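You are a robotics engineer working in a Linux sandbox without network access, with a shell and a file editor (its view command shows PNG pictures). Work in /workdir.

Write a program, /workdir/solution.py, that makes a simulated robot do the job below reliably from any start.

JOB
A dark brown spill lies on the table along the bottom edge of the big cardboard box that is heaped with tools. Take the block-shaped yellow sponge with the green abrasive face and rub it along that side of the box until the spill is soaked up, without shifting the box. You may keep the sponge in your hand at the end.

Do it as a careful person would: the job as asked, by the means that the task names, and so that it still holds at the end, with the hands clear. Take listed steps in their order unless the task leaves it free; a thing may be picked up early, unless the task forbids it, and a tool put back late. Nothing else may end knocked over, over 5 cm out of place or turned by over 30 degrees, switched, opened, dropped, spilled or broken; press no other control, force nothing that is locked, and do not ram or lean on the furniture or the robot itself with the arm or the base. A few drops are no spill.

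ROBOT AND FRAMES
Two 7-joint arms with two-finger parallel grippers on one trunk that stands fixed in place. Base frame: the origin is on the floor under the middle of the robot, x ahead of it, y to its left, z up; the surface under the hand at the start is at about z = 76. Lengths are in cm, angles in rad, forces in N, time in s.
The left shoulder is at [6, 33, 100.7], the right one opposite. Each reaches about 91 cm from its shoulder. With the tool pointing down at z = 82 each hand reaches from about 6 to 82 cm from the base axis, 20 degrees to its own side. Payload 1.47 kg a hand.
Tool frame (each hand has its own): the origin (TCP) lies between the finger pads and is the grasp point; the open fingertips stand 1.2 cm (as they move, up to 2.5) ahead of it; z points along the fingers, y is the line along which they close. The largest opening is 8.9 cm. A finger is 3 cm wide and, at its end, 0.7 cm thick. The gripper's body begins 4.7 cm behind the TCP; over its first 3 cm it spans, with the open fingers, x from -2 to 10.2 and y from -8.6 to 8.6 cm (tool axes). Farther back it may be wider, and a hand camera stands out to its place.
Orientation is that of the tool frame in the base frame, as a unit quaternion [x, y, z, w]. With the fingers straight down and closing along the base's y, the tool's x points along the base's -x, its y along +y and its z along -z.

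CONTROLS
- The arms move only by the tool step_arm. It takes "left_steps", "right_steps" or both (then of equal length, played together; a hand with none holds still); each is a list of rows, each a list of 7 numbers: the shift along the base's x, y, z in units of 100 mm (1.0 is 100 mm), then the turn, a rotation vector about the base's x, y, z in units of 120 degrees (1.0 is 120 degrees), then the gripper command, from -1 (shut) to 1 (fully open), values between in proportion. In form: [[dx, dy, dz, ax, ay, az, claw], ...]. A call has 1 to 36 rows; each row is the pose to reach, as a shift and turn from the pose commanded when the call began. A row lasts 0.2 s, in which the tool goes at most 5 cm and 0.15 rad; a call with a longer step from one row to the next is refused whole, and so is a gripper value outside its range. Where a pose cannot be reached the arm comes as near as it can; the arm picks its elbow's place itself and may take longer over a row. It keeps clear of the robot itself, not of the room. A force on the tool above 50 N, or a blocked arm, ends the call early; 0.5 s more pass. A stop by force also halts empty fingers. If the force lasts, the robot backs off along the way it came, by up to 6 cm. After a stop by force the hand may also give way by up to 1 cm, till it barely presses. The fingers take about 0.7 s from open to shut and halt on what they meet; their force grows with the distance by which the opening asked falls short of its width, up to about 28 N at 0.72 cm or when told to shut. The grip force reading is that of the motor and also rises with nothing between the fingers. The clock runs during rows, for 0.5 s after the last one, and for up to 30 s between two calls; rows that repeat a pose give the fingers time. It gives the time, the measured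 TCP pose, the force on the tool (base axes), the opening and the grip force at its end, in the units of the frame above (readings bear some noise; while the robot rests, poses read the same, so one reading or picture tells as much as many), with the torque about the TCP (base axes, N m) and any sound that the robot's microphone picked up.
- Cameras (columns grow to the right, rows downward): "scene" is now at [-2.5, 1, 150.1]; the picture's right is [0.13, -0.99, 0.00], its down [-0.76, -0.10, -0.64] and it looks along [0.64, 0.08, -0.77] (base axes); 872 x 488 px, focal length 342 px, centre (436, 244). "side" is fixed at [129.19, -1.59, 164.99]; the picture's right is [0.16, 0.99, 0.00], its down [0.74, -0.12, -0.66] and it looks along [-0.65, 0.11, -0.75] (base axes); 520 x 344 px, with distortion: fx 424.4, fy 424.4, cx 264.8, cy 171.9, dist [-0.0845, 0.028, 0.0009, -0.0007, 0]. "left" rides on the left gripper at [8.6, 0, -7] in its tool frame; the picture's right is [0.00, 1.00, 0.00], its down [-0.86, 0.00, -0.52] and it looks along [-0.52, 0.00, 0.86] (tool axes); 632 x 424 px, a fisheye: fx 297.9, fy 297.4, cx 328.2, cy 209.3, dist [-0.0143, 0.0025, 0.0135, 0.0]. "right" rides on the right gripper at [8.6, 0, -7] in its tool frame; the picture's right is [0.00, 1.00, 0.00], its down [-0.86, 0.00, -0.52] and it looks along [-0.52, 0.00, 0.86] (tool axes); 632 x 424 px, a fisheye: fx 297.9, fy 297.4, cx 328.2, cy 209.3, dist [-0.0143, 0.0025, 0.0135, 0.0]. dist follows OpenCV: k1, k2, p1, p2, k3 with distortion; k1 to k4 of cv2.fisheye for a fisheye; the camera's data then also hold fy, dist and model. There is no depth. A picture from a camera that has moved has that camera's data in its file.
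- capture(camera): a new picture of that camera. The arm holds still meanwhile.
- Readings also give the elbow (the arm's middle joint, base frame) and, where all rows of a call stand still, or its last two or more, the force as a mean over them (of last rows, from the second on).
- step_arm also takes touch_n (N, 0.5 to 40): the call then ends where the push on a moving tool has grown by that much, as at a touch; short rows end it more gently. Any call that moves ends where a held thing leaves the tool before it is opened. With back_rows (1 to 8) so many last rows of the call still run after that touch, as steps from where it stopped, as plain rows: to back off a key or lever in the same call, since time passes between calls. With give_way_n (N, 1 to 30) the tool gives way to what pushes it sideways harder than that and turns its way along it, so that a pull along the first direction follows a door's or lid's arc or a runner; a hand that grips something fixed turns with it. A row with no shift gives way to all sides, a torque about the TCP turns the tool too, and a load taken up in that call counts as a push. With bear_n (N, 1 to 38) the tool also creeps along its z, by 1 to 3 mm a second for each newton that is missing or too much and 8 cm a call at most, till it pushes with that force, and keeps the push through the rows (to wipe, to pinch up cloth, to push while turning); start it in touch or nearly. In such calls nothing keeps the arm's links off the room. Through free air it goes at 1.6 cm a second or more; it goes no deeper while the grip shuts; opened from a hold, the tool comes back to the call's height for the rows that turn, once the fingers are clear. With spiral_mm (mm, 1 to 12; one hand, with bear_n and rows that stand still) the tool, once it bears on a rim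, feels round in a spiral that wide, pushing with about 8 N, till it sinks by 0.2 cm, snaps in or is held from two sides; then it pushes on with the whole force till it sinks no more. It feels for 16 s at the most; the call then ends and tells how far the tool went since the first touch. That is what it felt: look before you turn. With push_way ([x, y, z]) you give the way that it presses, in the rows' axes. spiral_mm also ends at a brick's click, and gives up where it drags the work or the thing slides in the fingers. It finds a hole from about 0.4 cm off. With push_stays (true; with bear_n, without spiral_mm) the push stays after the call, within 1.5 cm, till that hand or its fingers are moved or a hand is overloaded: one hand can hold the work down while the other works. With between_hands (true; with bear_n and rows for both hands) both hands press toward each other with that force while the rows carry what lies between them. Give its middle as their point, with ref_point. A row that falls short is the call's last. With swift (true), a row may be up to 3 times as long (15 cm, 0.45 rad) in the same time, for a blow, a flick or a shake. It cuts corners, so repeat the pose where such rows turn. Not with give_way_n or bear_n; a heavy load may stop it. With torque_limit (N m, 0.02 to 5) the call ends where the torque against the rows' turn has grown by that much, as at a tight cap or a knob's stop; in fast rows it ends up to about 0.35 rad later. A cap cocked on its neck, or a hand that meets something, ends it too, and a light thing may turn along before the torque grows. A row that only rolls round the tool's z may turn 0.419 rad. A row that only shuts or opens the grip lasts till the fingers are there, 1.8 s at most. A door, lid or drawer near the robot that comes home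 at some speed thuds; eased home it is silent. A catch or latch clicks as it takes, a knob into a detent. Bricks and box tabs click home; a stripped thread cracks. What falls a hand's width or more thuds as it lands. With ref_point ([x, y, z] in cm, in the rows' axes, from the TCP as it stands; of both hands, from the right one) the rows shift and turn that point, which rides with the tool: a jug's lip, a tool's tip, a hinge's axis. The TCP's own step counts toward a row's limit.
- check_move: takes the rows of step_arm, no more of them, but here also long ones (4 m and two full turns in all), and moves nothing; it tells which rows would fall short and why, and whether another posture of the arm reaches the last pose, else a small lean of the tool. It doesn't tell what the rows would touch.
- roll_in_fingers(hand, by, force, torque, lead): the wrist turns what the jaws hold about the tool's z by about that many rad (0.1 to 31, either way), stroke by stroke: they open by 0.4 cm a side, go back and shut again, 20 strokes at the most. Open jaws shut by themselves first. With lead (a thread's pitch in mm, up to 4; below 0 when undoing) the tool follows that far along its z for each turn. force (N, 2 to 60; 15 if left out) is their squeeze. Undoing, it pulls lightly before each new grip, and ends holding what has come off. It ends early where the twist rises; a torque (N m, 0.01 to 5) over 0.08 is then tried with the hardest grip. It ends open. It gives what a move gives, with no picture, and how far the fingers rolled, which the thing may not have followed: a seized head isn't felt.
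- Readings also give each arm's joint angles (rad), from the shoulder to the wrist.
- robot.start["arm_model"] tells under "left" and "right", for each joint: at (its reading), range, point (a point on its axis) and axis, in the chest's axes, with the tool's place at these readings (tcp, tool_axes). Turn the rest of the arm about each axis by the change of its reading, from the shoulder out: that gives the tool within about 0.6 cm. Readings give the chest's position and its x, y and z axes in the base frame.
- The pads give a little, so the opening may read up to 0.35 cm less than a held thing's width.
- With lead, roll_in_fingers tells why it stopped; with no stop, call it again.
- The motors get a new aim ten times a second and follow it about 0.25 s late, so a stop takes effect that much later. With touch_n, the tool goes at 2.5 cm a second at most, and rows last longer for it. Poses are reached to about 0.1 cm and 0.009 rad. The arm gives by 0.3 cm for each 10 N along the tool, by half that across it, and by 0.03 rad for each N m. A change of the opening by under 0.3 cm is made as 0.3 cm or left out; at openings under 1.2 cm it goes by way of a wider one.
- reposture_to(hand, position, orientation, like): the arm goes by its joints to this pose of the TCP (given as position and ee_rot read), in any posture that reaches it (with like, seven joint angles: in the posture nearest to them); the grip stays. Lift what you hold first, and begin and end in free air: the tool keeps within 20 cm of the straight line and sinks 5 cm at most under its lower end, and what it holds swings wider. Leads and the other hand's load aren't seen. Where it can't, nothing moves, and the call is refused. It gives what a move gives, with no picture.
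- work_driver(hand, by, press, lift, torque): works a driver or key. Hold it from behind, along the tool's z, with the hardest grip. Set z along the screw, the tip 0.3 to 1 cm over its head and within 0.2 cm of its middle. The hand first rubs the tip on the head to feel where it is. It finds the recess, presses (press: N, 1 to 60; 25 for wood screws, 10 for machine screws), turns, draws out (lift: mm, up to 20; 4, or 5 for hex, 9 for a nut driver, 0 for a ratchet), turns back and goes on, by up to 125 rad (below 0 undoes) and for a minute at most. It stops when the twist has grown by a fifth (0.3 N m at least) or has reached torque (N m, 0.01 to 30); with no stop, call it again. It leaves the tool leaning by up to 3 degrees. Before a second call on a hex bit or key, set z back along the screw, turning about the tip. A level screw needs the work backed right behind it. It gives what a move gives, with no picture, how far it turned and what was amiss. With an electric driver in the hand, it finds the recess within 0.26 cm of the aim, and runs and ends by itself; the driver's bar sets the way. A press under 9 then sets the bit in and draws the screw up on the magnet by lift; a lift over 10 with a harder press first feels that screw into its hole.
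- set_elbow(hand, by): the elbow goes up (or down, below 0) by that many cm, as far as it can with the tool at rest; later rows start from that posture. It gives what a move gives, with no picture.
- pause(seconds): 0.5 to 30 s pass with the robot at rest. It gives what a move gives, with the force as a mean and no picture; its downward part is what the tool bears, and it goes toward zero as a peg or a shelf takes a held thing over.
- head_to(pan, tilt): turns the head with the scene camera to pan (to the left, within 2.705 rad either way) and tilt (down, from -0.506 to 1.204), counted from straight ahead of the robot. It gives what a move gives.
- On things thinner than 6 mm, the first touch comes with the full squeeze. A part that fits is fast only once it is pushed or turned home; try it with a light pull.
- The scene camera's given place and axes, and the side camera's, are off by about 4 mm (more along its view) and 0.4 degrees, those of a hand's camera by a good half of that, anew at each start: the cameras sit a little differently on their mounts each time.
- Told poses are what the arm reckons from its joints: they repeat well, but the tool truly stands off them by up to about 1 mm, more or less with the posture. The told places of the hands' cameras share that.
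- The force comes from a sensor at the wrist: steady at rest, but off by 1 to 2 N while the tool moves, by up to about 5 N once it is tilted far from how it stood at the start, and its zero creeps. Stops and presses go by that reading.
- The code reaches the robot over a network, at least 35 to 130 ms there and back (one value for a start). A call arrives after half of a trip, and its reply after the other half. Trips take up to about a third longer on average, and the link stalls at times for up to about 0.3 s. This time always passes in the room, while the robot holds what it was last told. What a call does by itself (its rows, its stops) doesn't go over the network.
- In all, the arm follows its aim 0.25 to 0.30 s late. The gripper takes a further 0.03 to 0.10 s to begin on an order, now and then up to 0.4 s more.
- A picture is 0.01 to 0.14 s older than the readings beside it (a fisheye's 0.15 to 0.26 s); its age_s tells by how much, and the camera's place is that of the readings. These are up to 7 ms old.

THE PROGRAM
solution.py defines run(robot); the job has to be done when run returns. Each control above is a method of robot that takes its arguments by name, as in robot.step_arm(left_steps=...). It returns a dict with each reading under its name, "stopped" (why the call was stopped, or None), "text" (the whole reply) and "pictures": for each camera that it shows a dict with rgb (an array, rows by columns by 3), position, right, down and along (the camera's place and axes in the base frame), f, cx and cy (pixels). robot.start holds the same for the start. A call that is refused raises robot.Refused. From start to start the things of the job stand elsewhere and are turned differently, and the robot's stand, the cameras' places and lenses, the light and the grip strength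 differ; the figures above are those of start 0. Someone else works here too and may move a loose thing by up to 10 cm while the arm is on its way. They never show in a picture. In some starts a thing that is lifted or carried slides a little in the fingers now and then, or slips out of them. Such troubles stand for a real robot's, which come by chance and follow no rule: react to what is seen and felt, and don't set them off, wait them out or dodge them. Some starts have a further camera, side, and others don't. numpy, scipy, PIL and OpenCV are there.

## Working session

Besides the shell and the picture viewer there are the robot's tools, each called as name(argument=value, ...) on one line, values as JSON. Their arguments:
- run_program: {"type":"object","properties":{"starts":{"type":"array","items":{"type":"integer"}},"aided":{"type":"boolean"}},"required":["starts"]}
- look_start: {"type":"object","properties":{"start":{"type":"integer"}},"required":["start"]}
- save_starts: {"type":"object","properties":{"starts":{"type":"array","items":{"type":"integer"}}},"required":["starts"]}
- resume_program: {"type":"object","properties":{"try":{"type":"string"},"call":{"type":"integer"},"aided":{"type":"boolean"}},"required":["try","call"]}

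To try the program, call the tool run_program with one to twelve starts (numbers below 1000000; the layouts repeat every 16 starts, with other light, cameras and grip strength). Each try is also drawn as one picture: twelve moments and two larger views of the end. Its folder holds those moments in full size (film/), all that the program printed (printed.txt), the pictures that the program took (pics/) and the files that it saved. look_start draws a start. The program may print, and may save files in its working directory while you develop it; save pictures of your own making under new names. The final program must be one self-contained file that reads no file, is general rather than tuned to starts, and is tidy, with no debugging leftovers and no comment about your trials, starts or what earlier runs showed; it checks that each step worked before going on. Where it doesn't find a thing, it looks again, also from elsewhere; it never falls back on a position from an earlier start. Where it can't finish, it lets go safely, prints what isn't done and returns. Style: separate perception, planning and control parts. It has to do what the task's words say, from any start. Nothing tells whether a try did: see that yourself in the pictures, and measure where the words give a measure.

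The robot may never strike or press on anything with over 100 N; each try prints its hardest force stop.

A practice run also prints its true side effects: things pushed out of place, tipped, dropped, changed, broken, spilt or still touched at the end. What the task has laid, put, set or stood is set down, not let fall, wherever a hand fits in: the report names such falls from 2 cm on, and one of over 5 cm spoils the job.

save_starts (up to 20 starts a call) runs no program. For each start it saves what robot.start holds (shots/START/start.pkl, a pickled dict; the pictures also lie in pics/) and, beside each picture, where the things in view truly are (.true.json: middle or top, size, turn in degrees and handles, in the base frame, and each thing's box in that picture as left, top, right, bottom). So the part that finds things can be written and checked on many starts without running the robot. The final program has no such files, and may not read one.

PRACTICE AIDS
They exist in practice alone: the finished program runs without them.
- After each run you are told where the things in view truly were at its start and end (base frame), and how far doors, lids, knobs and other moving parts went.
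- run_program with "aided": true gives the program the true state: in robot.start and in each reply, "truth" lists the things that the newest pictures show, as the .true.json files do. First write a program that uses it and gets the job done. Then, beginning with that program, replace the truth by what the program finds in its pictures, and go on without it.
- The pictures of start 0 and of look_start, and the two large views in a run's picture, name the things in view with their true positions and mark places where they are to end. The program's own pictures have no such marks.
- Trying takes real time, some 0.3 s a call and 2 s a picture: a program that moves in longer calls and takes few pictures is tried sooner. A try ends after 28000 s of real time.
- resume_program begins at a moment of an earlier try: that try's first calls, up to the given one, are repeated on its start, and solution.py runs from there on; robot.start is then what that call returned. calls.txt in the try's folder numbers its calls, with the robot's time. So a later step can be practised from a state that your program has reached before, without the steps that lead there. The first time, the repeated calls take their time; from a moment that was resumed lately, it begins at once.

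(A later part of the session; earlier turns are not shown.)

View /workdir/dev/m1.png

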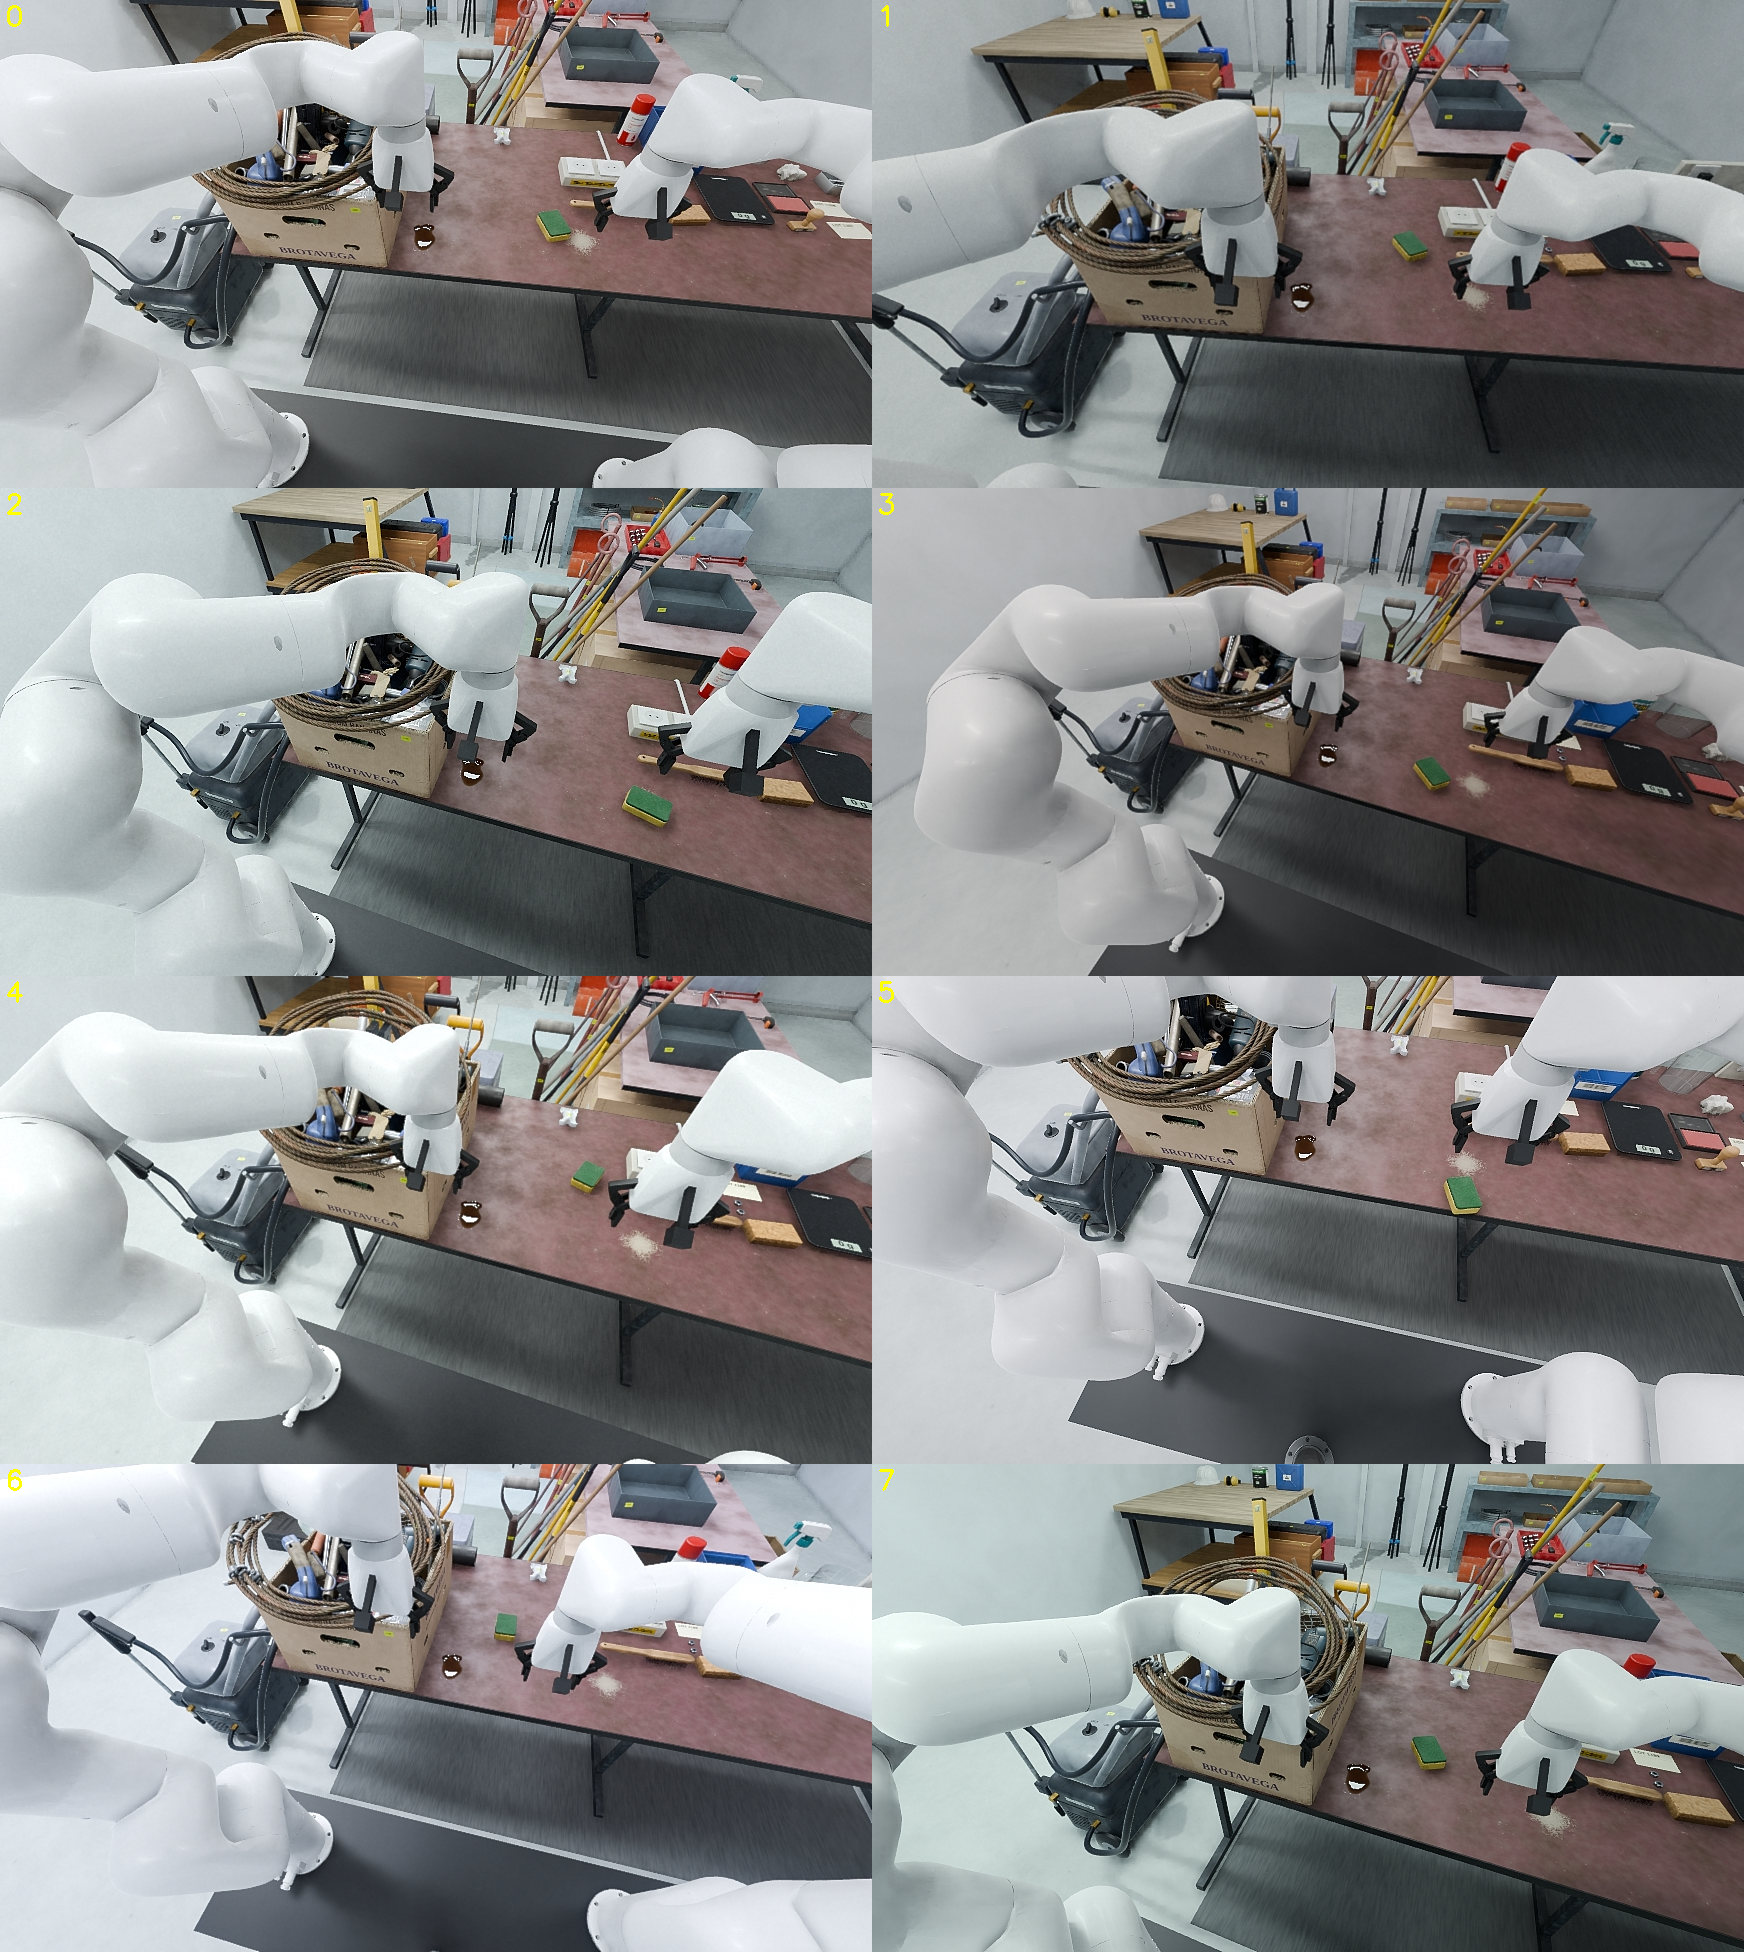

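View /workdir/dev/m2.png

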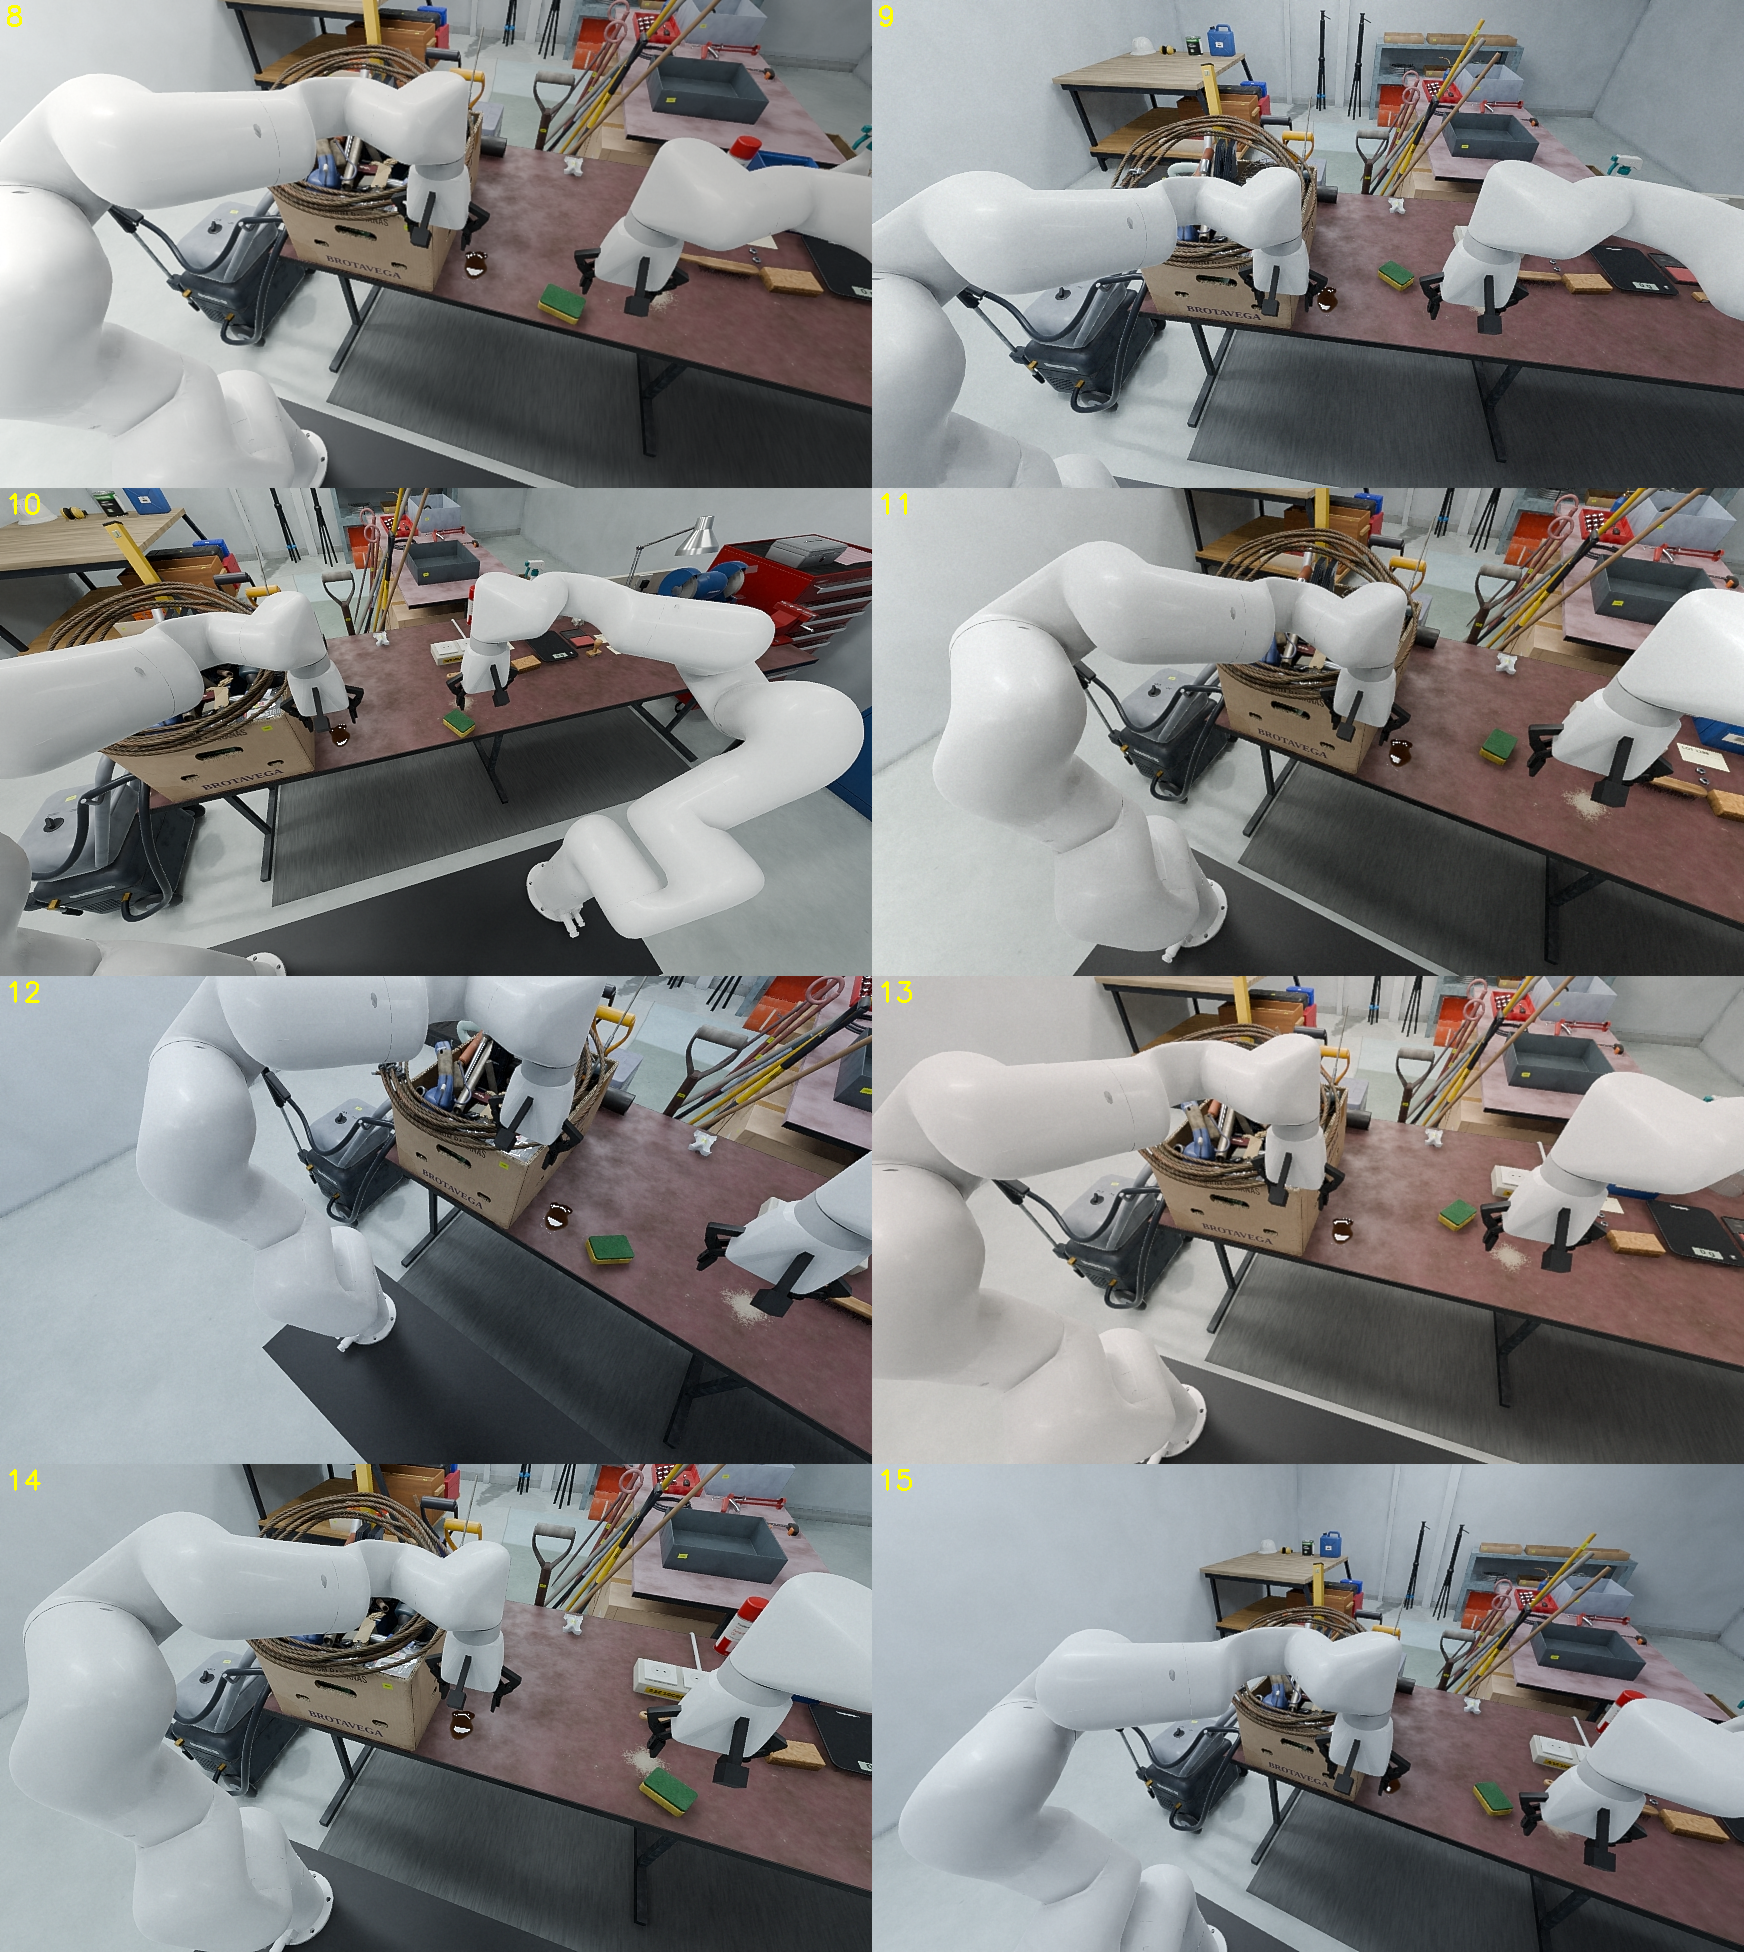

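View /workdir/dev/m3.png

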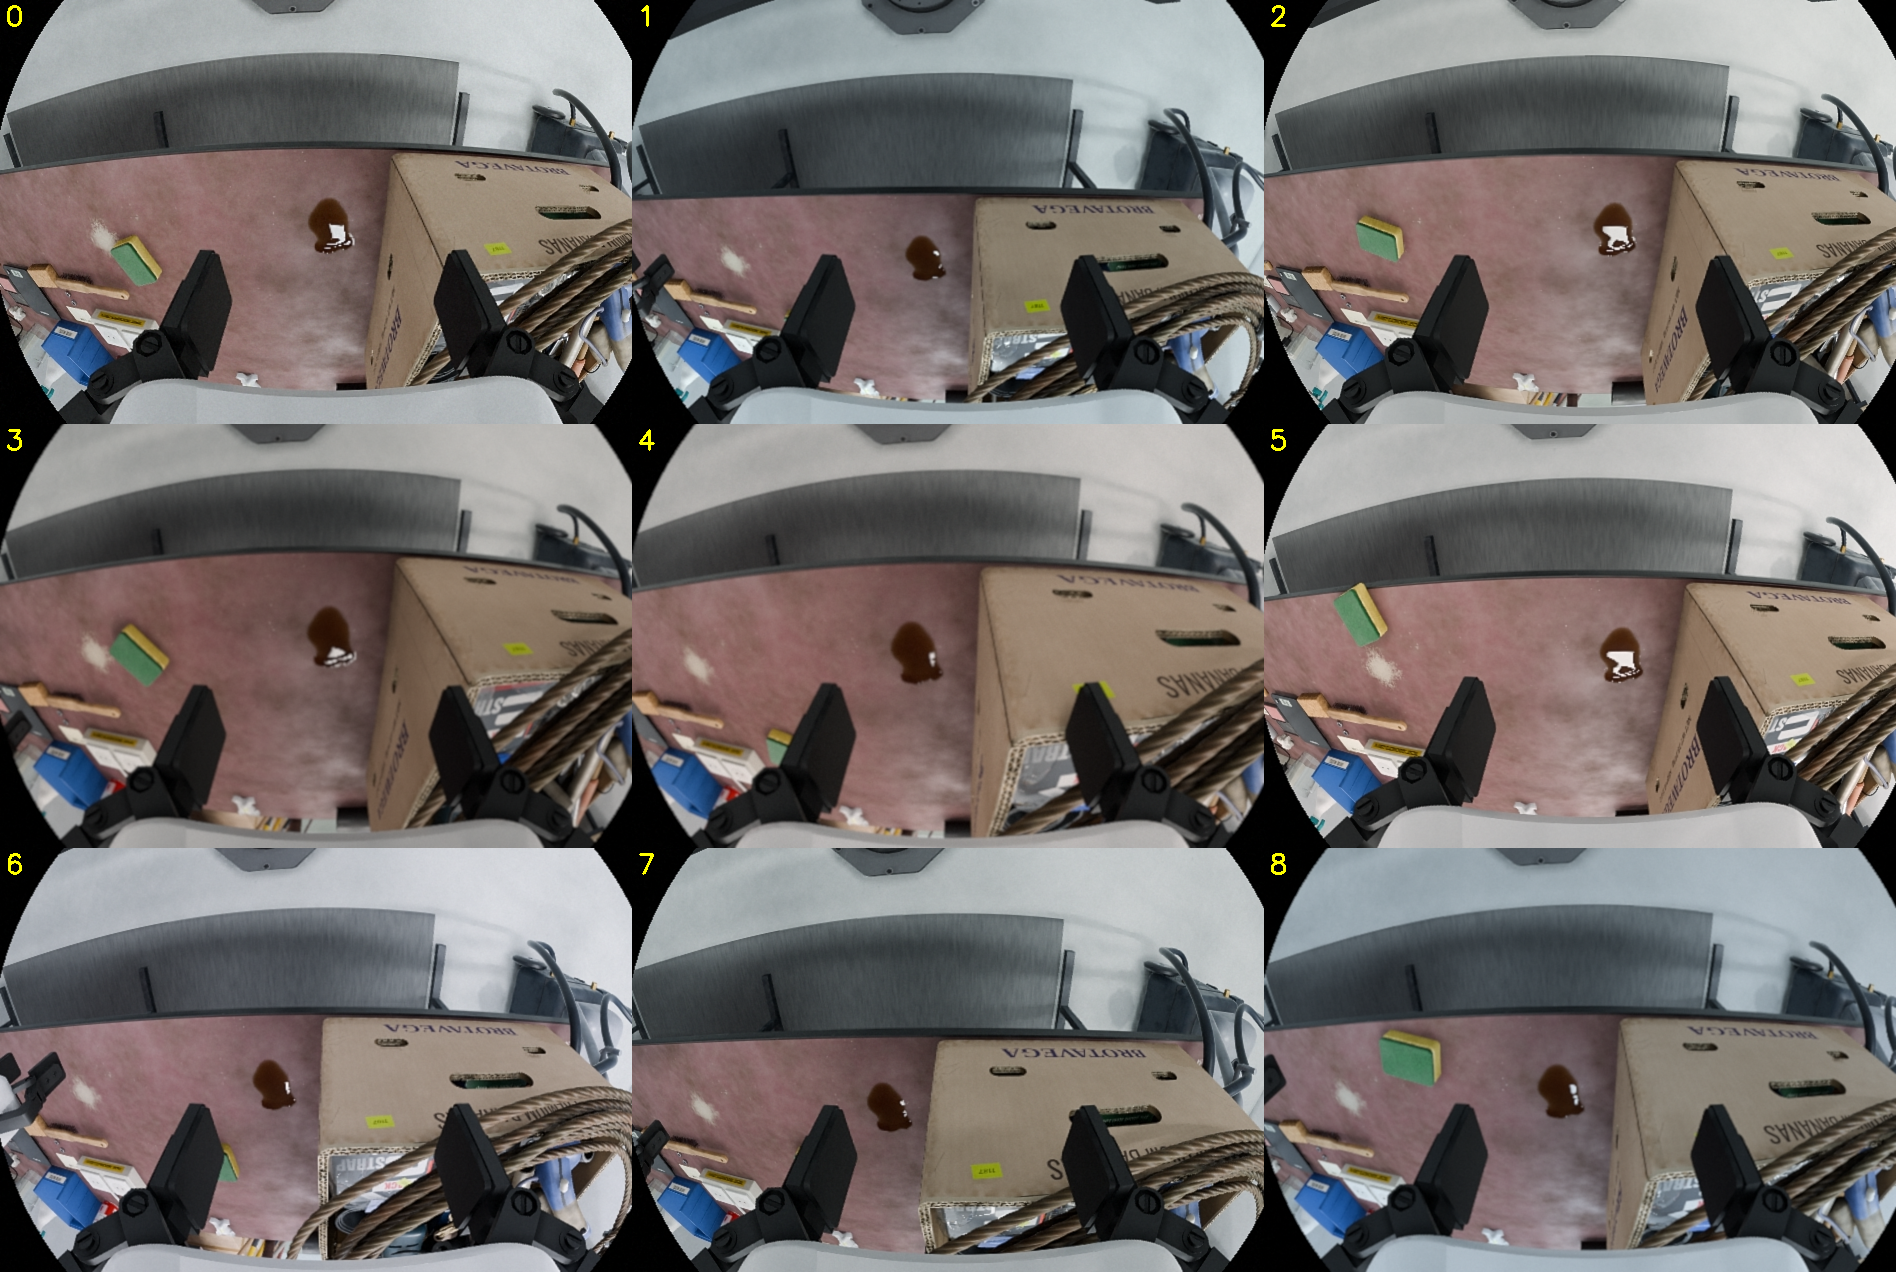

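View /workdir/dev/m4.png

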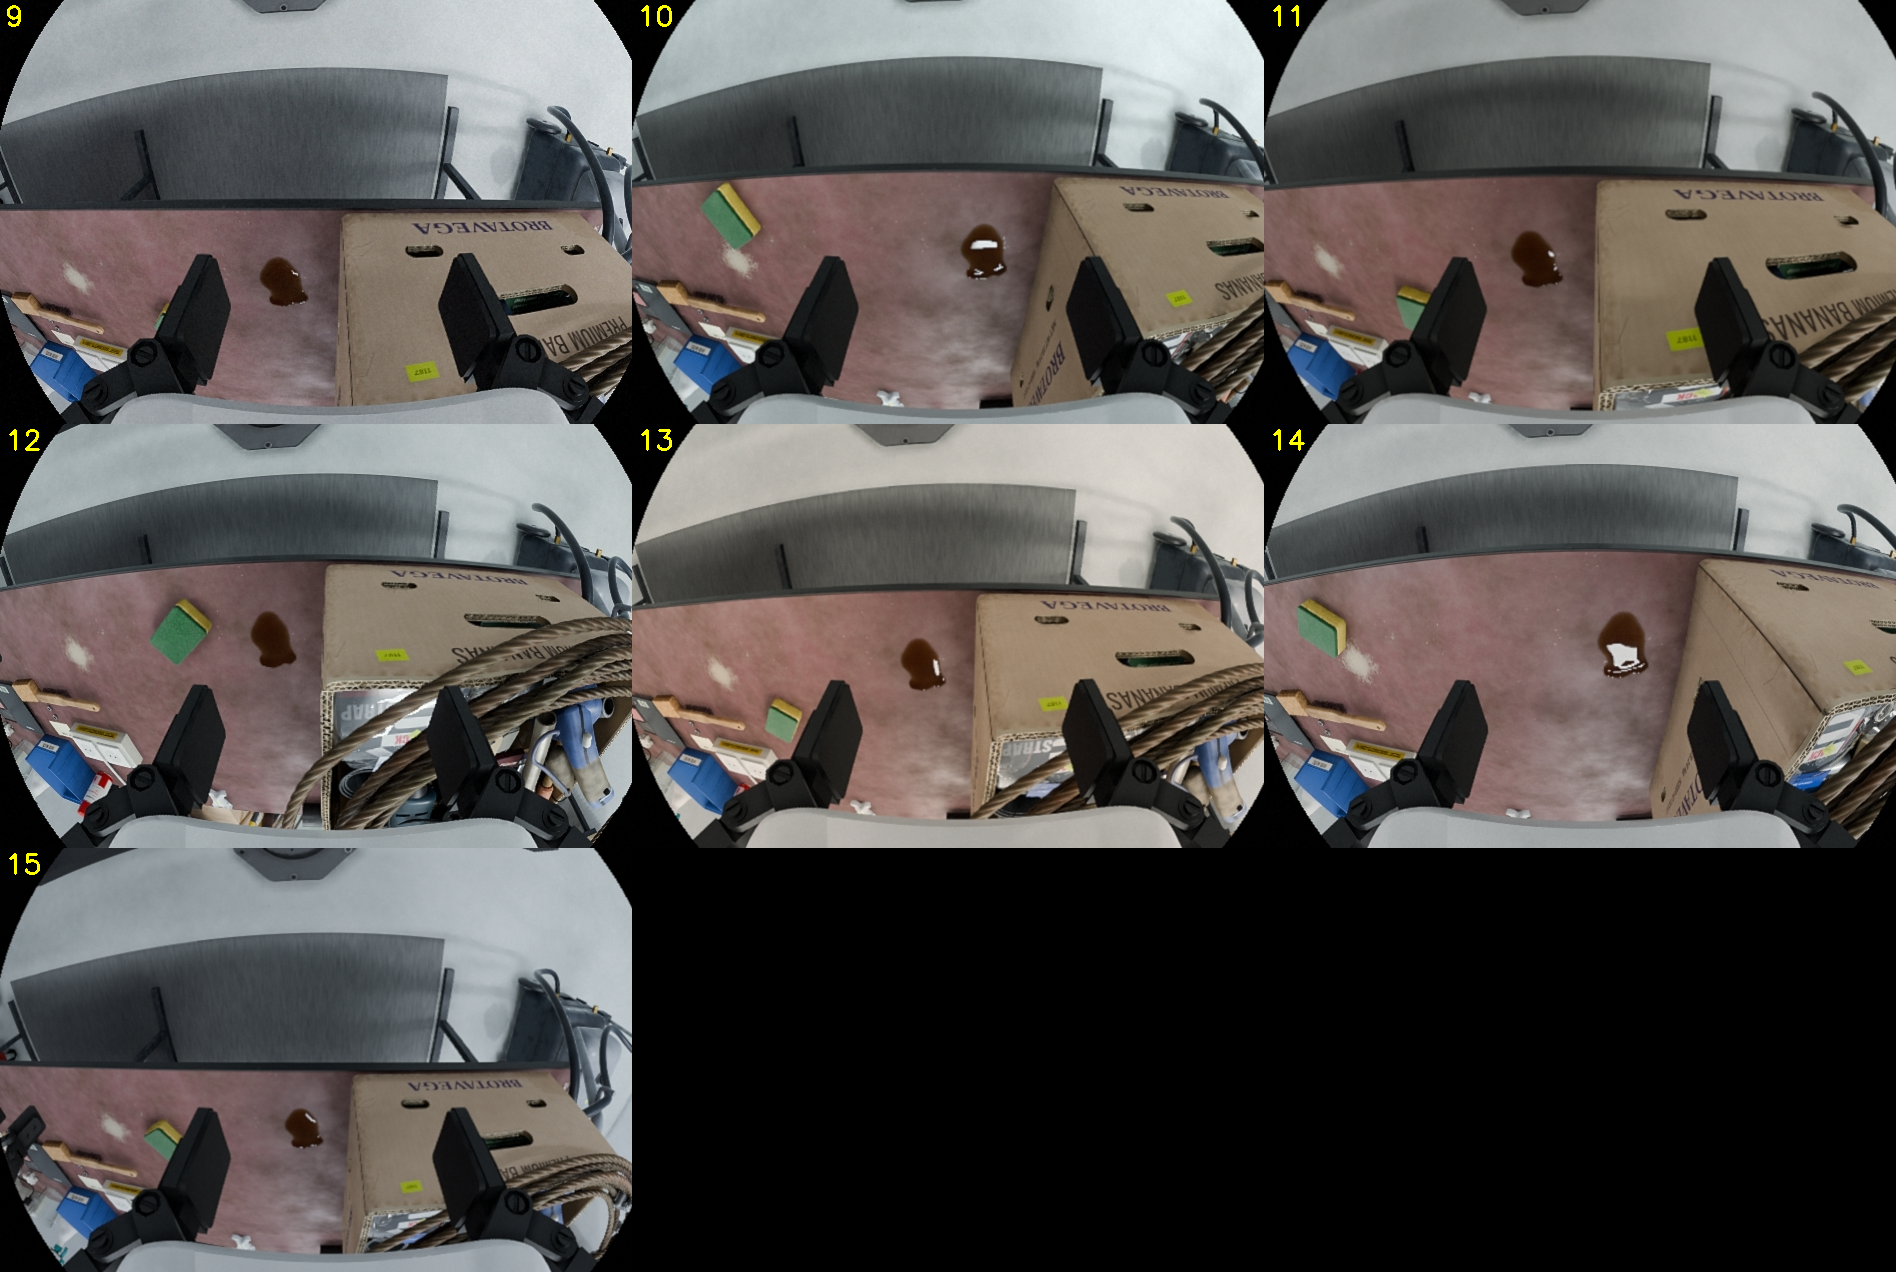

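```bash
cd /workdir; cat > dev/geo.py <<'E'
import numpy as np, cv2, pickle, json, glob
def project(p, P):
    d=np.asarray(P,float)-np.asarray(p['position'],float)
    x=d@np.asarray(p['right'],float); y=d@np.asarray(p['down'],float); z=d@np.asarray(p['along'],float)
    m=p.get('model'); k=p.get('dist')
    if m=='fisheye':
        r=np.hypot(x,y); t=np.arctan2(r,z); t2=t*t
        td=t*(1+t2*(k[0]+t2*(k[1]+t2*(k[2]+t2*k[3]))))
        s=td/np.maximum(r,1e-9); a=x*s;b=y*s
    else:
        a=x/z;b=y/z
        if k is not None:
            r2=a*a+b*b; g=1+r2*(k[0]+r2*(k[1]+r2*k[4]))
            a,b=a*g+2*k[2]*a*b+k[3]*(r2+2*a*a), b*g+k[2]*(r2+2*b*b)+2*k[3]*a*b
    return np.stack([p['cx']+p['f']*a,p['cy']+p.get('fy',p['f'])*b],-1)
def ortho(p,x0,x1,y0,y1,z,res):
    xs=np.arange(x1,x0,-res); ys=np.arange(y1,y0,-res)
    X,Y=np.meshgrid(xs,ys,indexing='ij')
    uv=project(p,np.stack([X,Y,np.full_like(X,z)],-1)).astype(np.float32)
    return cv2.remap(p['rgb'],uv[...,0],uv[...,1],cv2.INTER_LINEAR)
def truth(i):
    T={}
    for f in glob.glob(f'/workdir/shots/{i}/pics/*.true.json'):
        for t in json.load(open(f))['things']: T[t['name']]=t
    return T
def start(i): return pickle.load(open(f'/workdir/shots/{i}/start.pkl','rb'))
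E
cat > dev/o1.py <<'E'
import sys; sys.path.insert(0,'dev')
from geo import *
ims=[]
for i in [0,3,5,10,12,14]:
    s=start(i); b=truth(i)['banana box']['centre']
    x0=b[0]-25.2; y0=b[1]-19.6
    row=[]
    for c in ['left','scene','right']:
        im=ortho(s['pictures'][c],x0-5,x0+30,y0-20,y0+5,76,0.1)[:,:,::-1].copy()
        for k in range(0,350,50): cv2.line(im,(0,k),(250,k),(255,255,0),1)
        for k in range(0,250,50): cv2.line(im,(k,0),(k,350),(255,255,0),1)
        row.append(im[:350,:250])
    ims.append(np.vstack(row))
cv2.imwrite('dev/o.png',np.hstack(ims))
E
python3 dev/o1.py
```

```text
(no output)
```

View /workdir/dev/o.png

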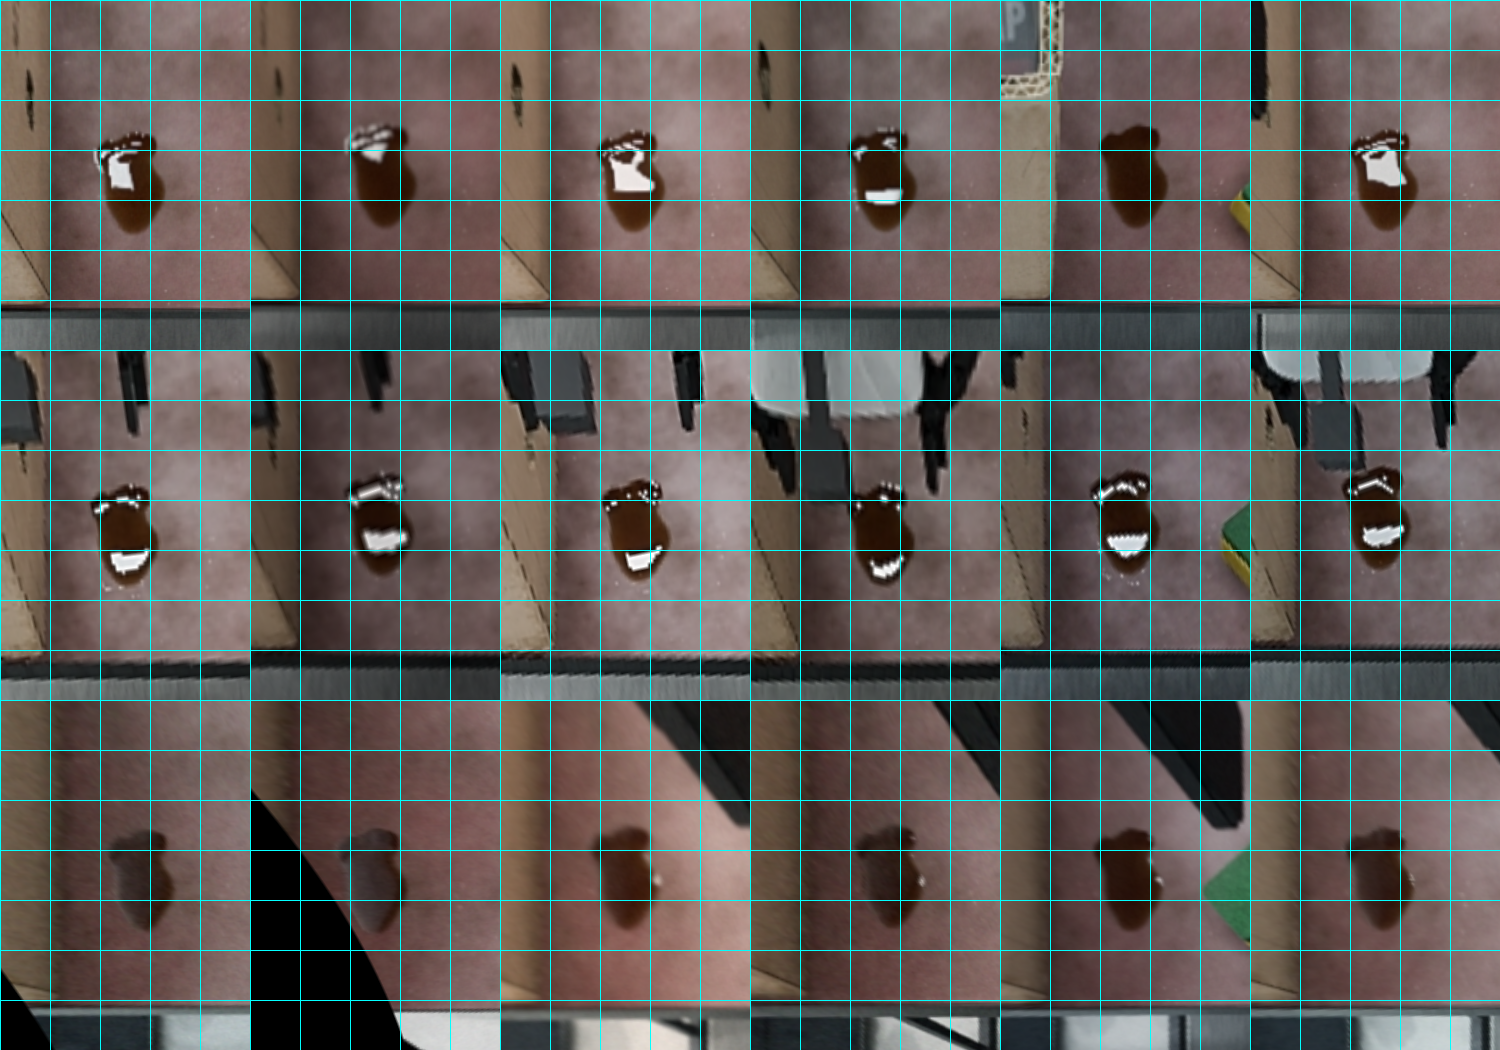

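```bash
cd /workdir; cat > dev/base.py <<'E'
import numpy as np
from scipy.spatial.transform import Rotation as Rot

def lean(h,t):
    z=np.array([np.sin(t)*np.cos(h),np.sin(t)*np.sin(h),-np.cos(t)])
    x=np.array([np.cos(t)*np.cos(h),np.cos(t)*np.sin(h),np.sin(t)])
    return Rot.from_matrix(np.column_stack([x,np.cross(z,x),z]))
class Arm:
    def __init__(s,robot,side):
        s.r=robot; s.side=side; s.last=robot.start; s.claw=1.0
    @property
    def p(s): return np.array(s.last[s.side+'_position'],float)
    @property
    def R(s): return Rot.from_quat(s.last[s.side+'_ee_rot'])
    def show(s,tag):
        L=s.last; k=s.side
        print(tag,'t',L['clock'],'p',L[k+'_position'],'F',L[k+'_force'],'T',L[k+'_torque'],'open',L[k+'_opening'],L[k+'_grip_force'],'j',L[k+'_joint angles'],'el',L[k+'_elbow'],'stop',L['stopped'],list(L.get('pictures',{})))
    def rows(s,poses,step=4.0,turn=0.12):
        p0,R0=s.p,s.R; pa,Ra=p0,R0; out=[]
        for pb,Rb in poses:
            pb=np.array(pb,float); rv=(Rb*Ra.inv()).as_rotvec()
            n=max(1,int(np.ceil(max(np.linalg.norm(pb-pa)/step,np.linalg.norm(rv)/turn))))
            for i in range(1,n+1):
                p=pa+(pb-pa)*i/n; R=Rot.from_rotvec(rv*i/n)*Ra
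                out.append([*((p-p0)/10),*((R*R0.inv()).as_rotvec()/np.radians(120)),s.claw])
            pa,Ra=pb,Rb
        return [[float(v) for v in r] for r in out]
    def go(s,poses,step=4.0,turn=0.12,tag='go',**kw):
        s.last=s.r.step_arm(**{s.side+'_steps':s.rows(poses,step,turn)},**kw); s.show(tag); return s.last
    def grip(s,w,n=4):
        s.claw=float(np.clip(2*w/8.9-1,-1,1))
        s.last=s.r.step_arm(**{s.side+'_steps':[[0,0,0,0,0,0,s.claw]]*n}); s.show('grip %.1f'%w)
def things(r):
    t=r['truth']
    t=t['things'] if isinstance(t,dict) else t
    return {x['name']:x for x in t}
E
cat dev/base.py > solution.py; cat >> solution.py <<'E'
def run(robot):
    T=things(robot.start); sp=T['sponge']; b=T['banana box']['centre']
    c=np.array(sp['corners'])[:,:2]; e=[c[1]-c[0],c[2]-c[1]]; e=max(e,key=np.linalg.norm)
    if e@np.array([1,.5])<0: e=-e
    h=np.arctan2(e[1],e[0]); cen=np.array(sp['centre'])
    L=Arm(robot,'left'); A=Arm(robot,'right')
    L.go([(L.p+[-8,0,4],L.R),([26,30,112],L.R)],tag='park')
    t=np.radians(33); R=lean(h,t); u=np.array([np.cos(h),np.sin(h),0])
    A.go([([52,-24,102],lean(np.radians(100),0.1)),([*cen[:2]-3*u[:2],96],R)],tag='above')
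    print(A.last['text'])
    robot.capture(camera='right'); robot.capture(camera='scene')
    g=np.array([*cen[:2],79.6])-0.6*u
    A.go([(g+[0,0,7],R)],tag='pre'); robot.capture(camera='right')
    A.go([(g,R)],step=1,touch_n=4,tag='down'); robot.capture(camera='right'); robot.capture(camera='side')
    for w in (6.5,6,5.5,5,4.5):
        A.grip(w)
    robot.capture(camera='right')
    A.go([(g+[0,0,3],R)],step=1,tag='lift'); r=robot.capture(camera='right'); print(things(r).get('sponge'))
    sc=np.array([b[0]-25.2+12,b[1]-19.6-8,0])
    Rw=lean(np.radians(60),t)
    A.go([(sc+[-7,-6,83],Rw)],step=3,tag='carry'); r=robot.capture(camera='right'); print(things(r).get('sponge'))
    A.go([(sc+[-4,-0.6,82],Rw)],step=2,tag='over'); robot.capture(camera='right'); robot.capture(camera='scene');robot.capture(camera='side')
    A.go([(sc+[-4,-0.6,78.8],Rw)],step=0.4,touch_n=3,tag='touch'); print(A.last['text'])
    r=robot.capture(camera='right'); print(things(r).get('sponge'))
    p=A.p
    A.go([(p+[8,0,0],Rw),(p,Rw)],step=1,bear_n=6,push_way=[0,0,-1],tag='rub'); print(A.last['text'])
    r=robot.capture(camera='right'); print(things(r).get('sponge'))
    A.go([(A.p+[0,0,3],Rw),(sc+[-4,-14,90],Rw)],step=2,tag='off'); robot.capture(camera='right'); robot.capture(camera='scene')
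E
```

```text
(no output)
```

run_program(starts=[0], aided=true)

```text
start 0: the program ran to its end; ended at 36 s after 30 calls; force stops 0; side effects: none; picture: runs/002_start0/film.png
truly, at the start (base frame, cm): sponge middle [69.6, -25.0, 77.6]; banana box middle [75.1, 39.9, 88.0], turned -90.0 degrees; rack strap pack middle [57.6, 26.7, 95.4], turned -90.0 degrees; wall plug box middle [58.8, 29.0, 90.1], turned -89.0 degrees; curtain ring bag middle [55.3, 35.9, 96.6], turned -91.0 degrees; tube spanner middle [64.3, 30.9, 95.9], turned -88.0 degrees; tube patch box middle [61.5, 34.4, 94.9], turned -92.0 degrees; nail box middle [58.8, 29.4, 81.3], turned -89.0 degrees; eye bolt middle [61.0, 40.1, 96.4], turned -82.0 degrees; pulley block middle [56.7, 43.8, 92.7], turned -90.0 degrees; drill plug middle [68.6, 34.8, 91.4], turned -100.0 degrees; rubber sheet roll middle [72.1, 27.2, 86.1], turned -86.0 degrees; torn carton middle [65.2, 39.8, 94.3], turned -87.0 degrees; tack box middle [69.8, 34.5, 83.1], turned -89.0 degrees; hex key wallet middle [68.6, 43.6, 95.5], turned -98.0 degrees; drill chuck middle [75.2, 34.1, 89.5], turned to 0.0 degrees (shut 0.0, open 360.0)
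truly, at the end (base frame, cm): sponge middle [57.9, -0.9, 87.0]; banana box middle [75.1, 39.9, 88.0], turned -90.0 degrees; rack strap pack middle [57.6, 26.7, 95.4], turned -90.0 degrees; wall plug box middle [58.8, 29.0, 90.1], turned -89.0 degrees; rubber sheet roll middle [72.1, 27.2, 86.1], turned -86.0 degrees; nail box middle [58.8, 29.4, 81.3], turned -89.0 degrees; curtain ring bag middle [55.3, 35.9, 96.6], turned -91.0 degrees; tube spanner middle [64.3, 30.9, 95.9], turned -88.0 degrees; tube patch box middle [61.5, 34.4, 94.9], turned -92.0 degrees; drill plug middle [68.6, 34.8, 91.4], turned -100.0 degrees; pulley block middle [56.7, 43.8, 92.7], turned -90.0 degrees; tack box middle [69.8, 34.5, 83.1], turned -89.0 degrees; drill chuck middle [75.2, 34.1, 89.5], turned to 0.0 degrees (shut 0.0, open 360.0); eye bolt middle [61.0, 40.1, 96.4], turned -82.0 degrees; sander start button middle [60.0, 50.0, 100.5], slid to -0.0 (shut 0.0, open 0.3); steel rod middle [91.6, 24.5, 99.1], turned -6.0 degrees
truly, parts that move: drill chuck turns from 0 (shut) to 360 (open) degrees: 0 at the start, 0 to 0 on the way, 0 at the end; sander start button slides from 0 (shut) to 3 (open) mm: -0 at the start, -0 to -0 on the way, -0 at the end
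 asked; the commanded pose now lies on the row's line, as far along as the tool got []
clock: 29.5
left_position: [26.01, 29.99, 111.98]
left_ee_rot: [0.0, 1.0, 0.0, 0.0]
left_force: [-0.2, 0.0, 0.0]
left_torque: [0.0, -0.03, 0.01]
left_opening: 8.89
left_grip_force: 0.1
left_joint angles: [0.646, -0.946, -0.232, 2.286, -0.192, 1.784, -2.674]
left_elbow: [-9.9, 46.49, 122.01]
right_position: [57.92, 11.68, 80.05]
right_ee_rot: [0.829, 0.48, 0.246, -0.144]
right_force: [0.0, -0.8, 1.6]
right_torque: [0.05, -0.04, 0.02]
right_opening: 4.68
right_grip_force: 5.6
right_joint angles: [1.056, 0.745, -0.403, 1.696, 1.239, 0.412, -1.309]
right_elbow: [19.3, -13.59, 119.01]
right joints allow a turn about the tool's z of: [4.363, -3.316]
chest position: [-0.02, -0.01, 100.69]
chest axes: [[1.0, 0.0, 0.0001], [0.0, 1.0, 0.0], [-0.0001, 0.0, 1.0]]
head pan, tilt: [0.127, 0.874]
stopped in row 8 (right hand): the force on the tool changed by as much as was asked; the commanded pose now lies on the row's line, as far along as the tool got
{'name': 'sponge', 'centre': [58.3, 12.3, 77.7], 'corners': [[63.2, 14.6, 76.4], [57.7, 17.7, 76.4], [53.4, 10.1, 76.4], [58.8, 7.0, 76.5]], 'top_z': 79.4}
rub t 33.4 p [58.23, 11.57, 79.51] F [3.2, -0.9, 5.4] T [0.1, -0.06, 0.06] open 4.72 6.4 j [1.014, 0.75, -0.347, 1.693, 1.227, 0.367, -1.318] el [20.01, -13.89, 118.81] stop None []
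clock: 33.4
left_position: [26.01, 29.99, 111.98]
left_ee_rot: [0.0, 1.0, 0.0, 0.0]
left_force: [0.2, 0.0, 0.1]
left_torque: [-0.01, 0.01, 0.01]
left_opening: 8.89
left_grip_force: 0.1
left_joint angles: [0.646, -0.946, -0.232, 2.286, -0.192, 1.784, -2.674]
left_elbow: [-9.9, 46.49, 122.01]
right_position: [58.23, 11.57, 79.51]
right_ee_rot: [0.83, 0.478, 0.252, -0.139]
right_force: [3.2, -0.9, 5.4]
right_torque: [0.1, -0.06, 0.06]
right_opening: 4.72
right_grip_force: 6.4
right_joint angles: [1.014, 0.75, -0.347, 1.693, 1.227, 0.367, -1.318]
right_elbow: [20.01, -13.89, 118.81]
right joints allow a turn about the tool's z of: [4.363, -3.316]
chest position: [-0.01, -0.01, 100.69]
chest axes: [[1.0, 0.0, 0.0], [0.0, 1.0, 0.0], [0.0, 0.0, 1.0]]
head pan, tilt: [0.127, 0.874]
{'name': 'sponge', 'centre': [58.8, 12.2, 77.6], 'corners': [[63.7, 14.5, 76.5], [58.4, 17.6, 76.3], [54.0, 9.9, 78.8], [59.3, 6.9, 76.4]], 'top_z': 79.3}
off t 36.0 p [57.49, -1.55, 89.52] F [-0.1, -0.6, 0.1] T [0.04, 0.0, 0.04] open 4.64 4.9 j [1.0, 0.339, -0.527, 2.025, 1.016, 0.525, -1.337] el [15.79, -22.71, 126.8] stop None []
```

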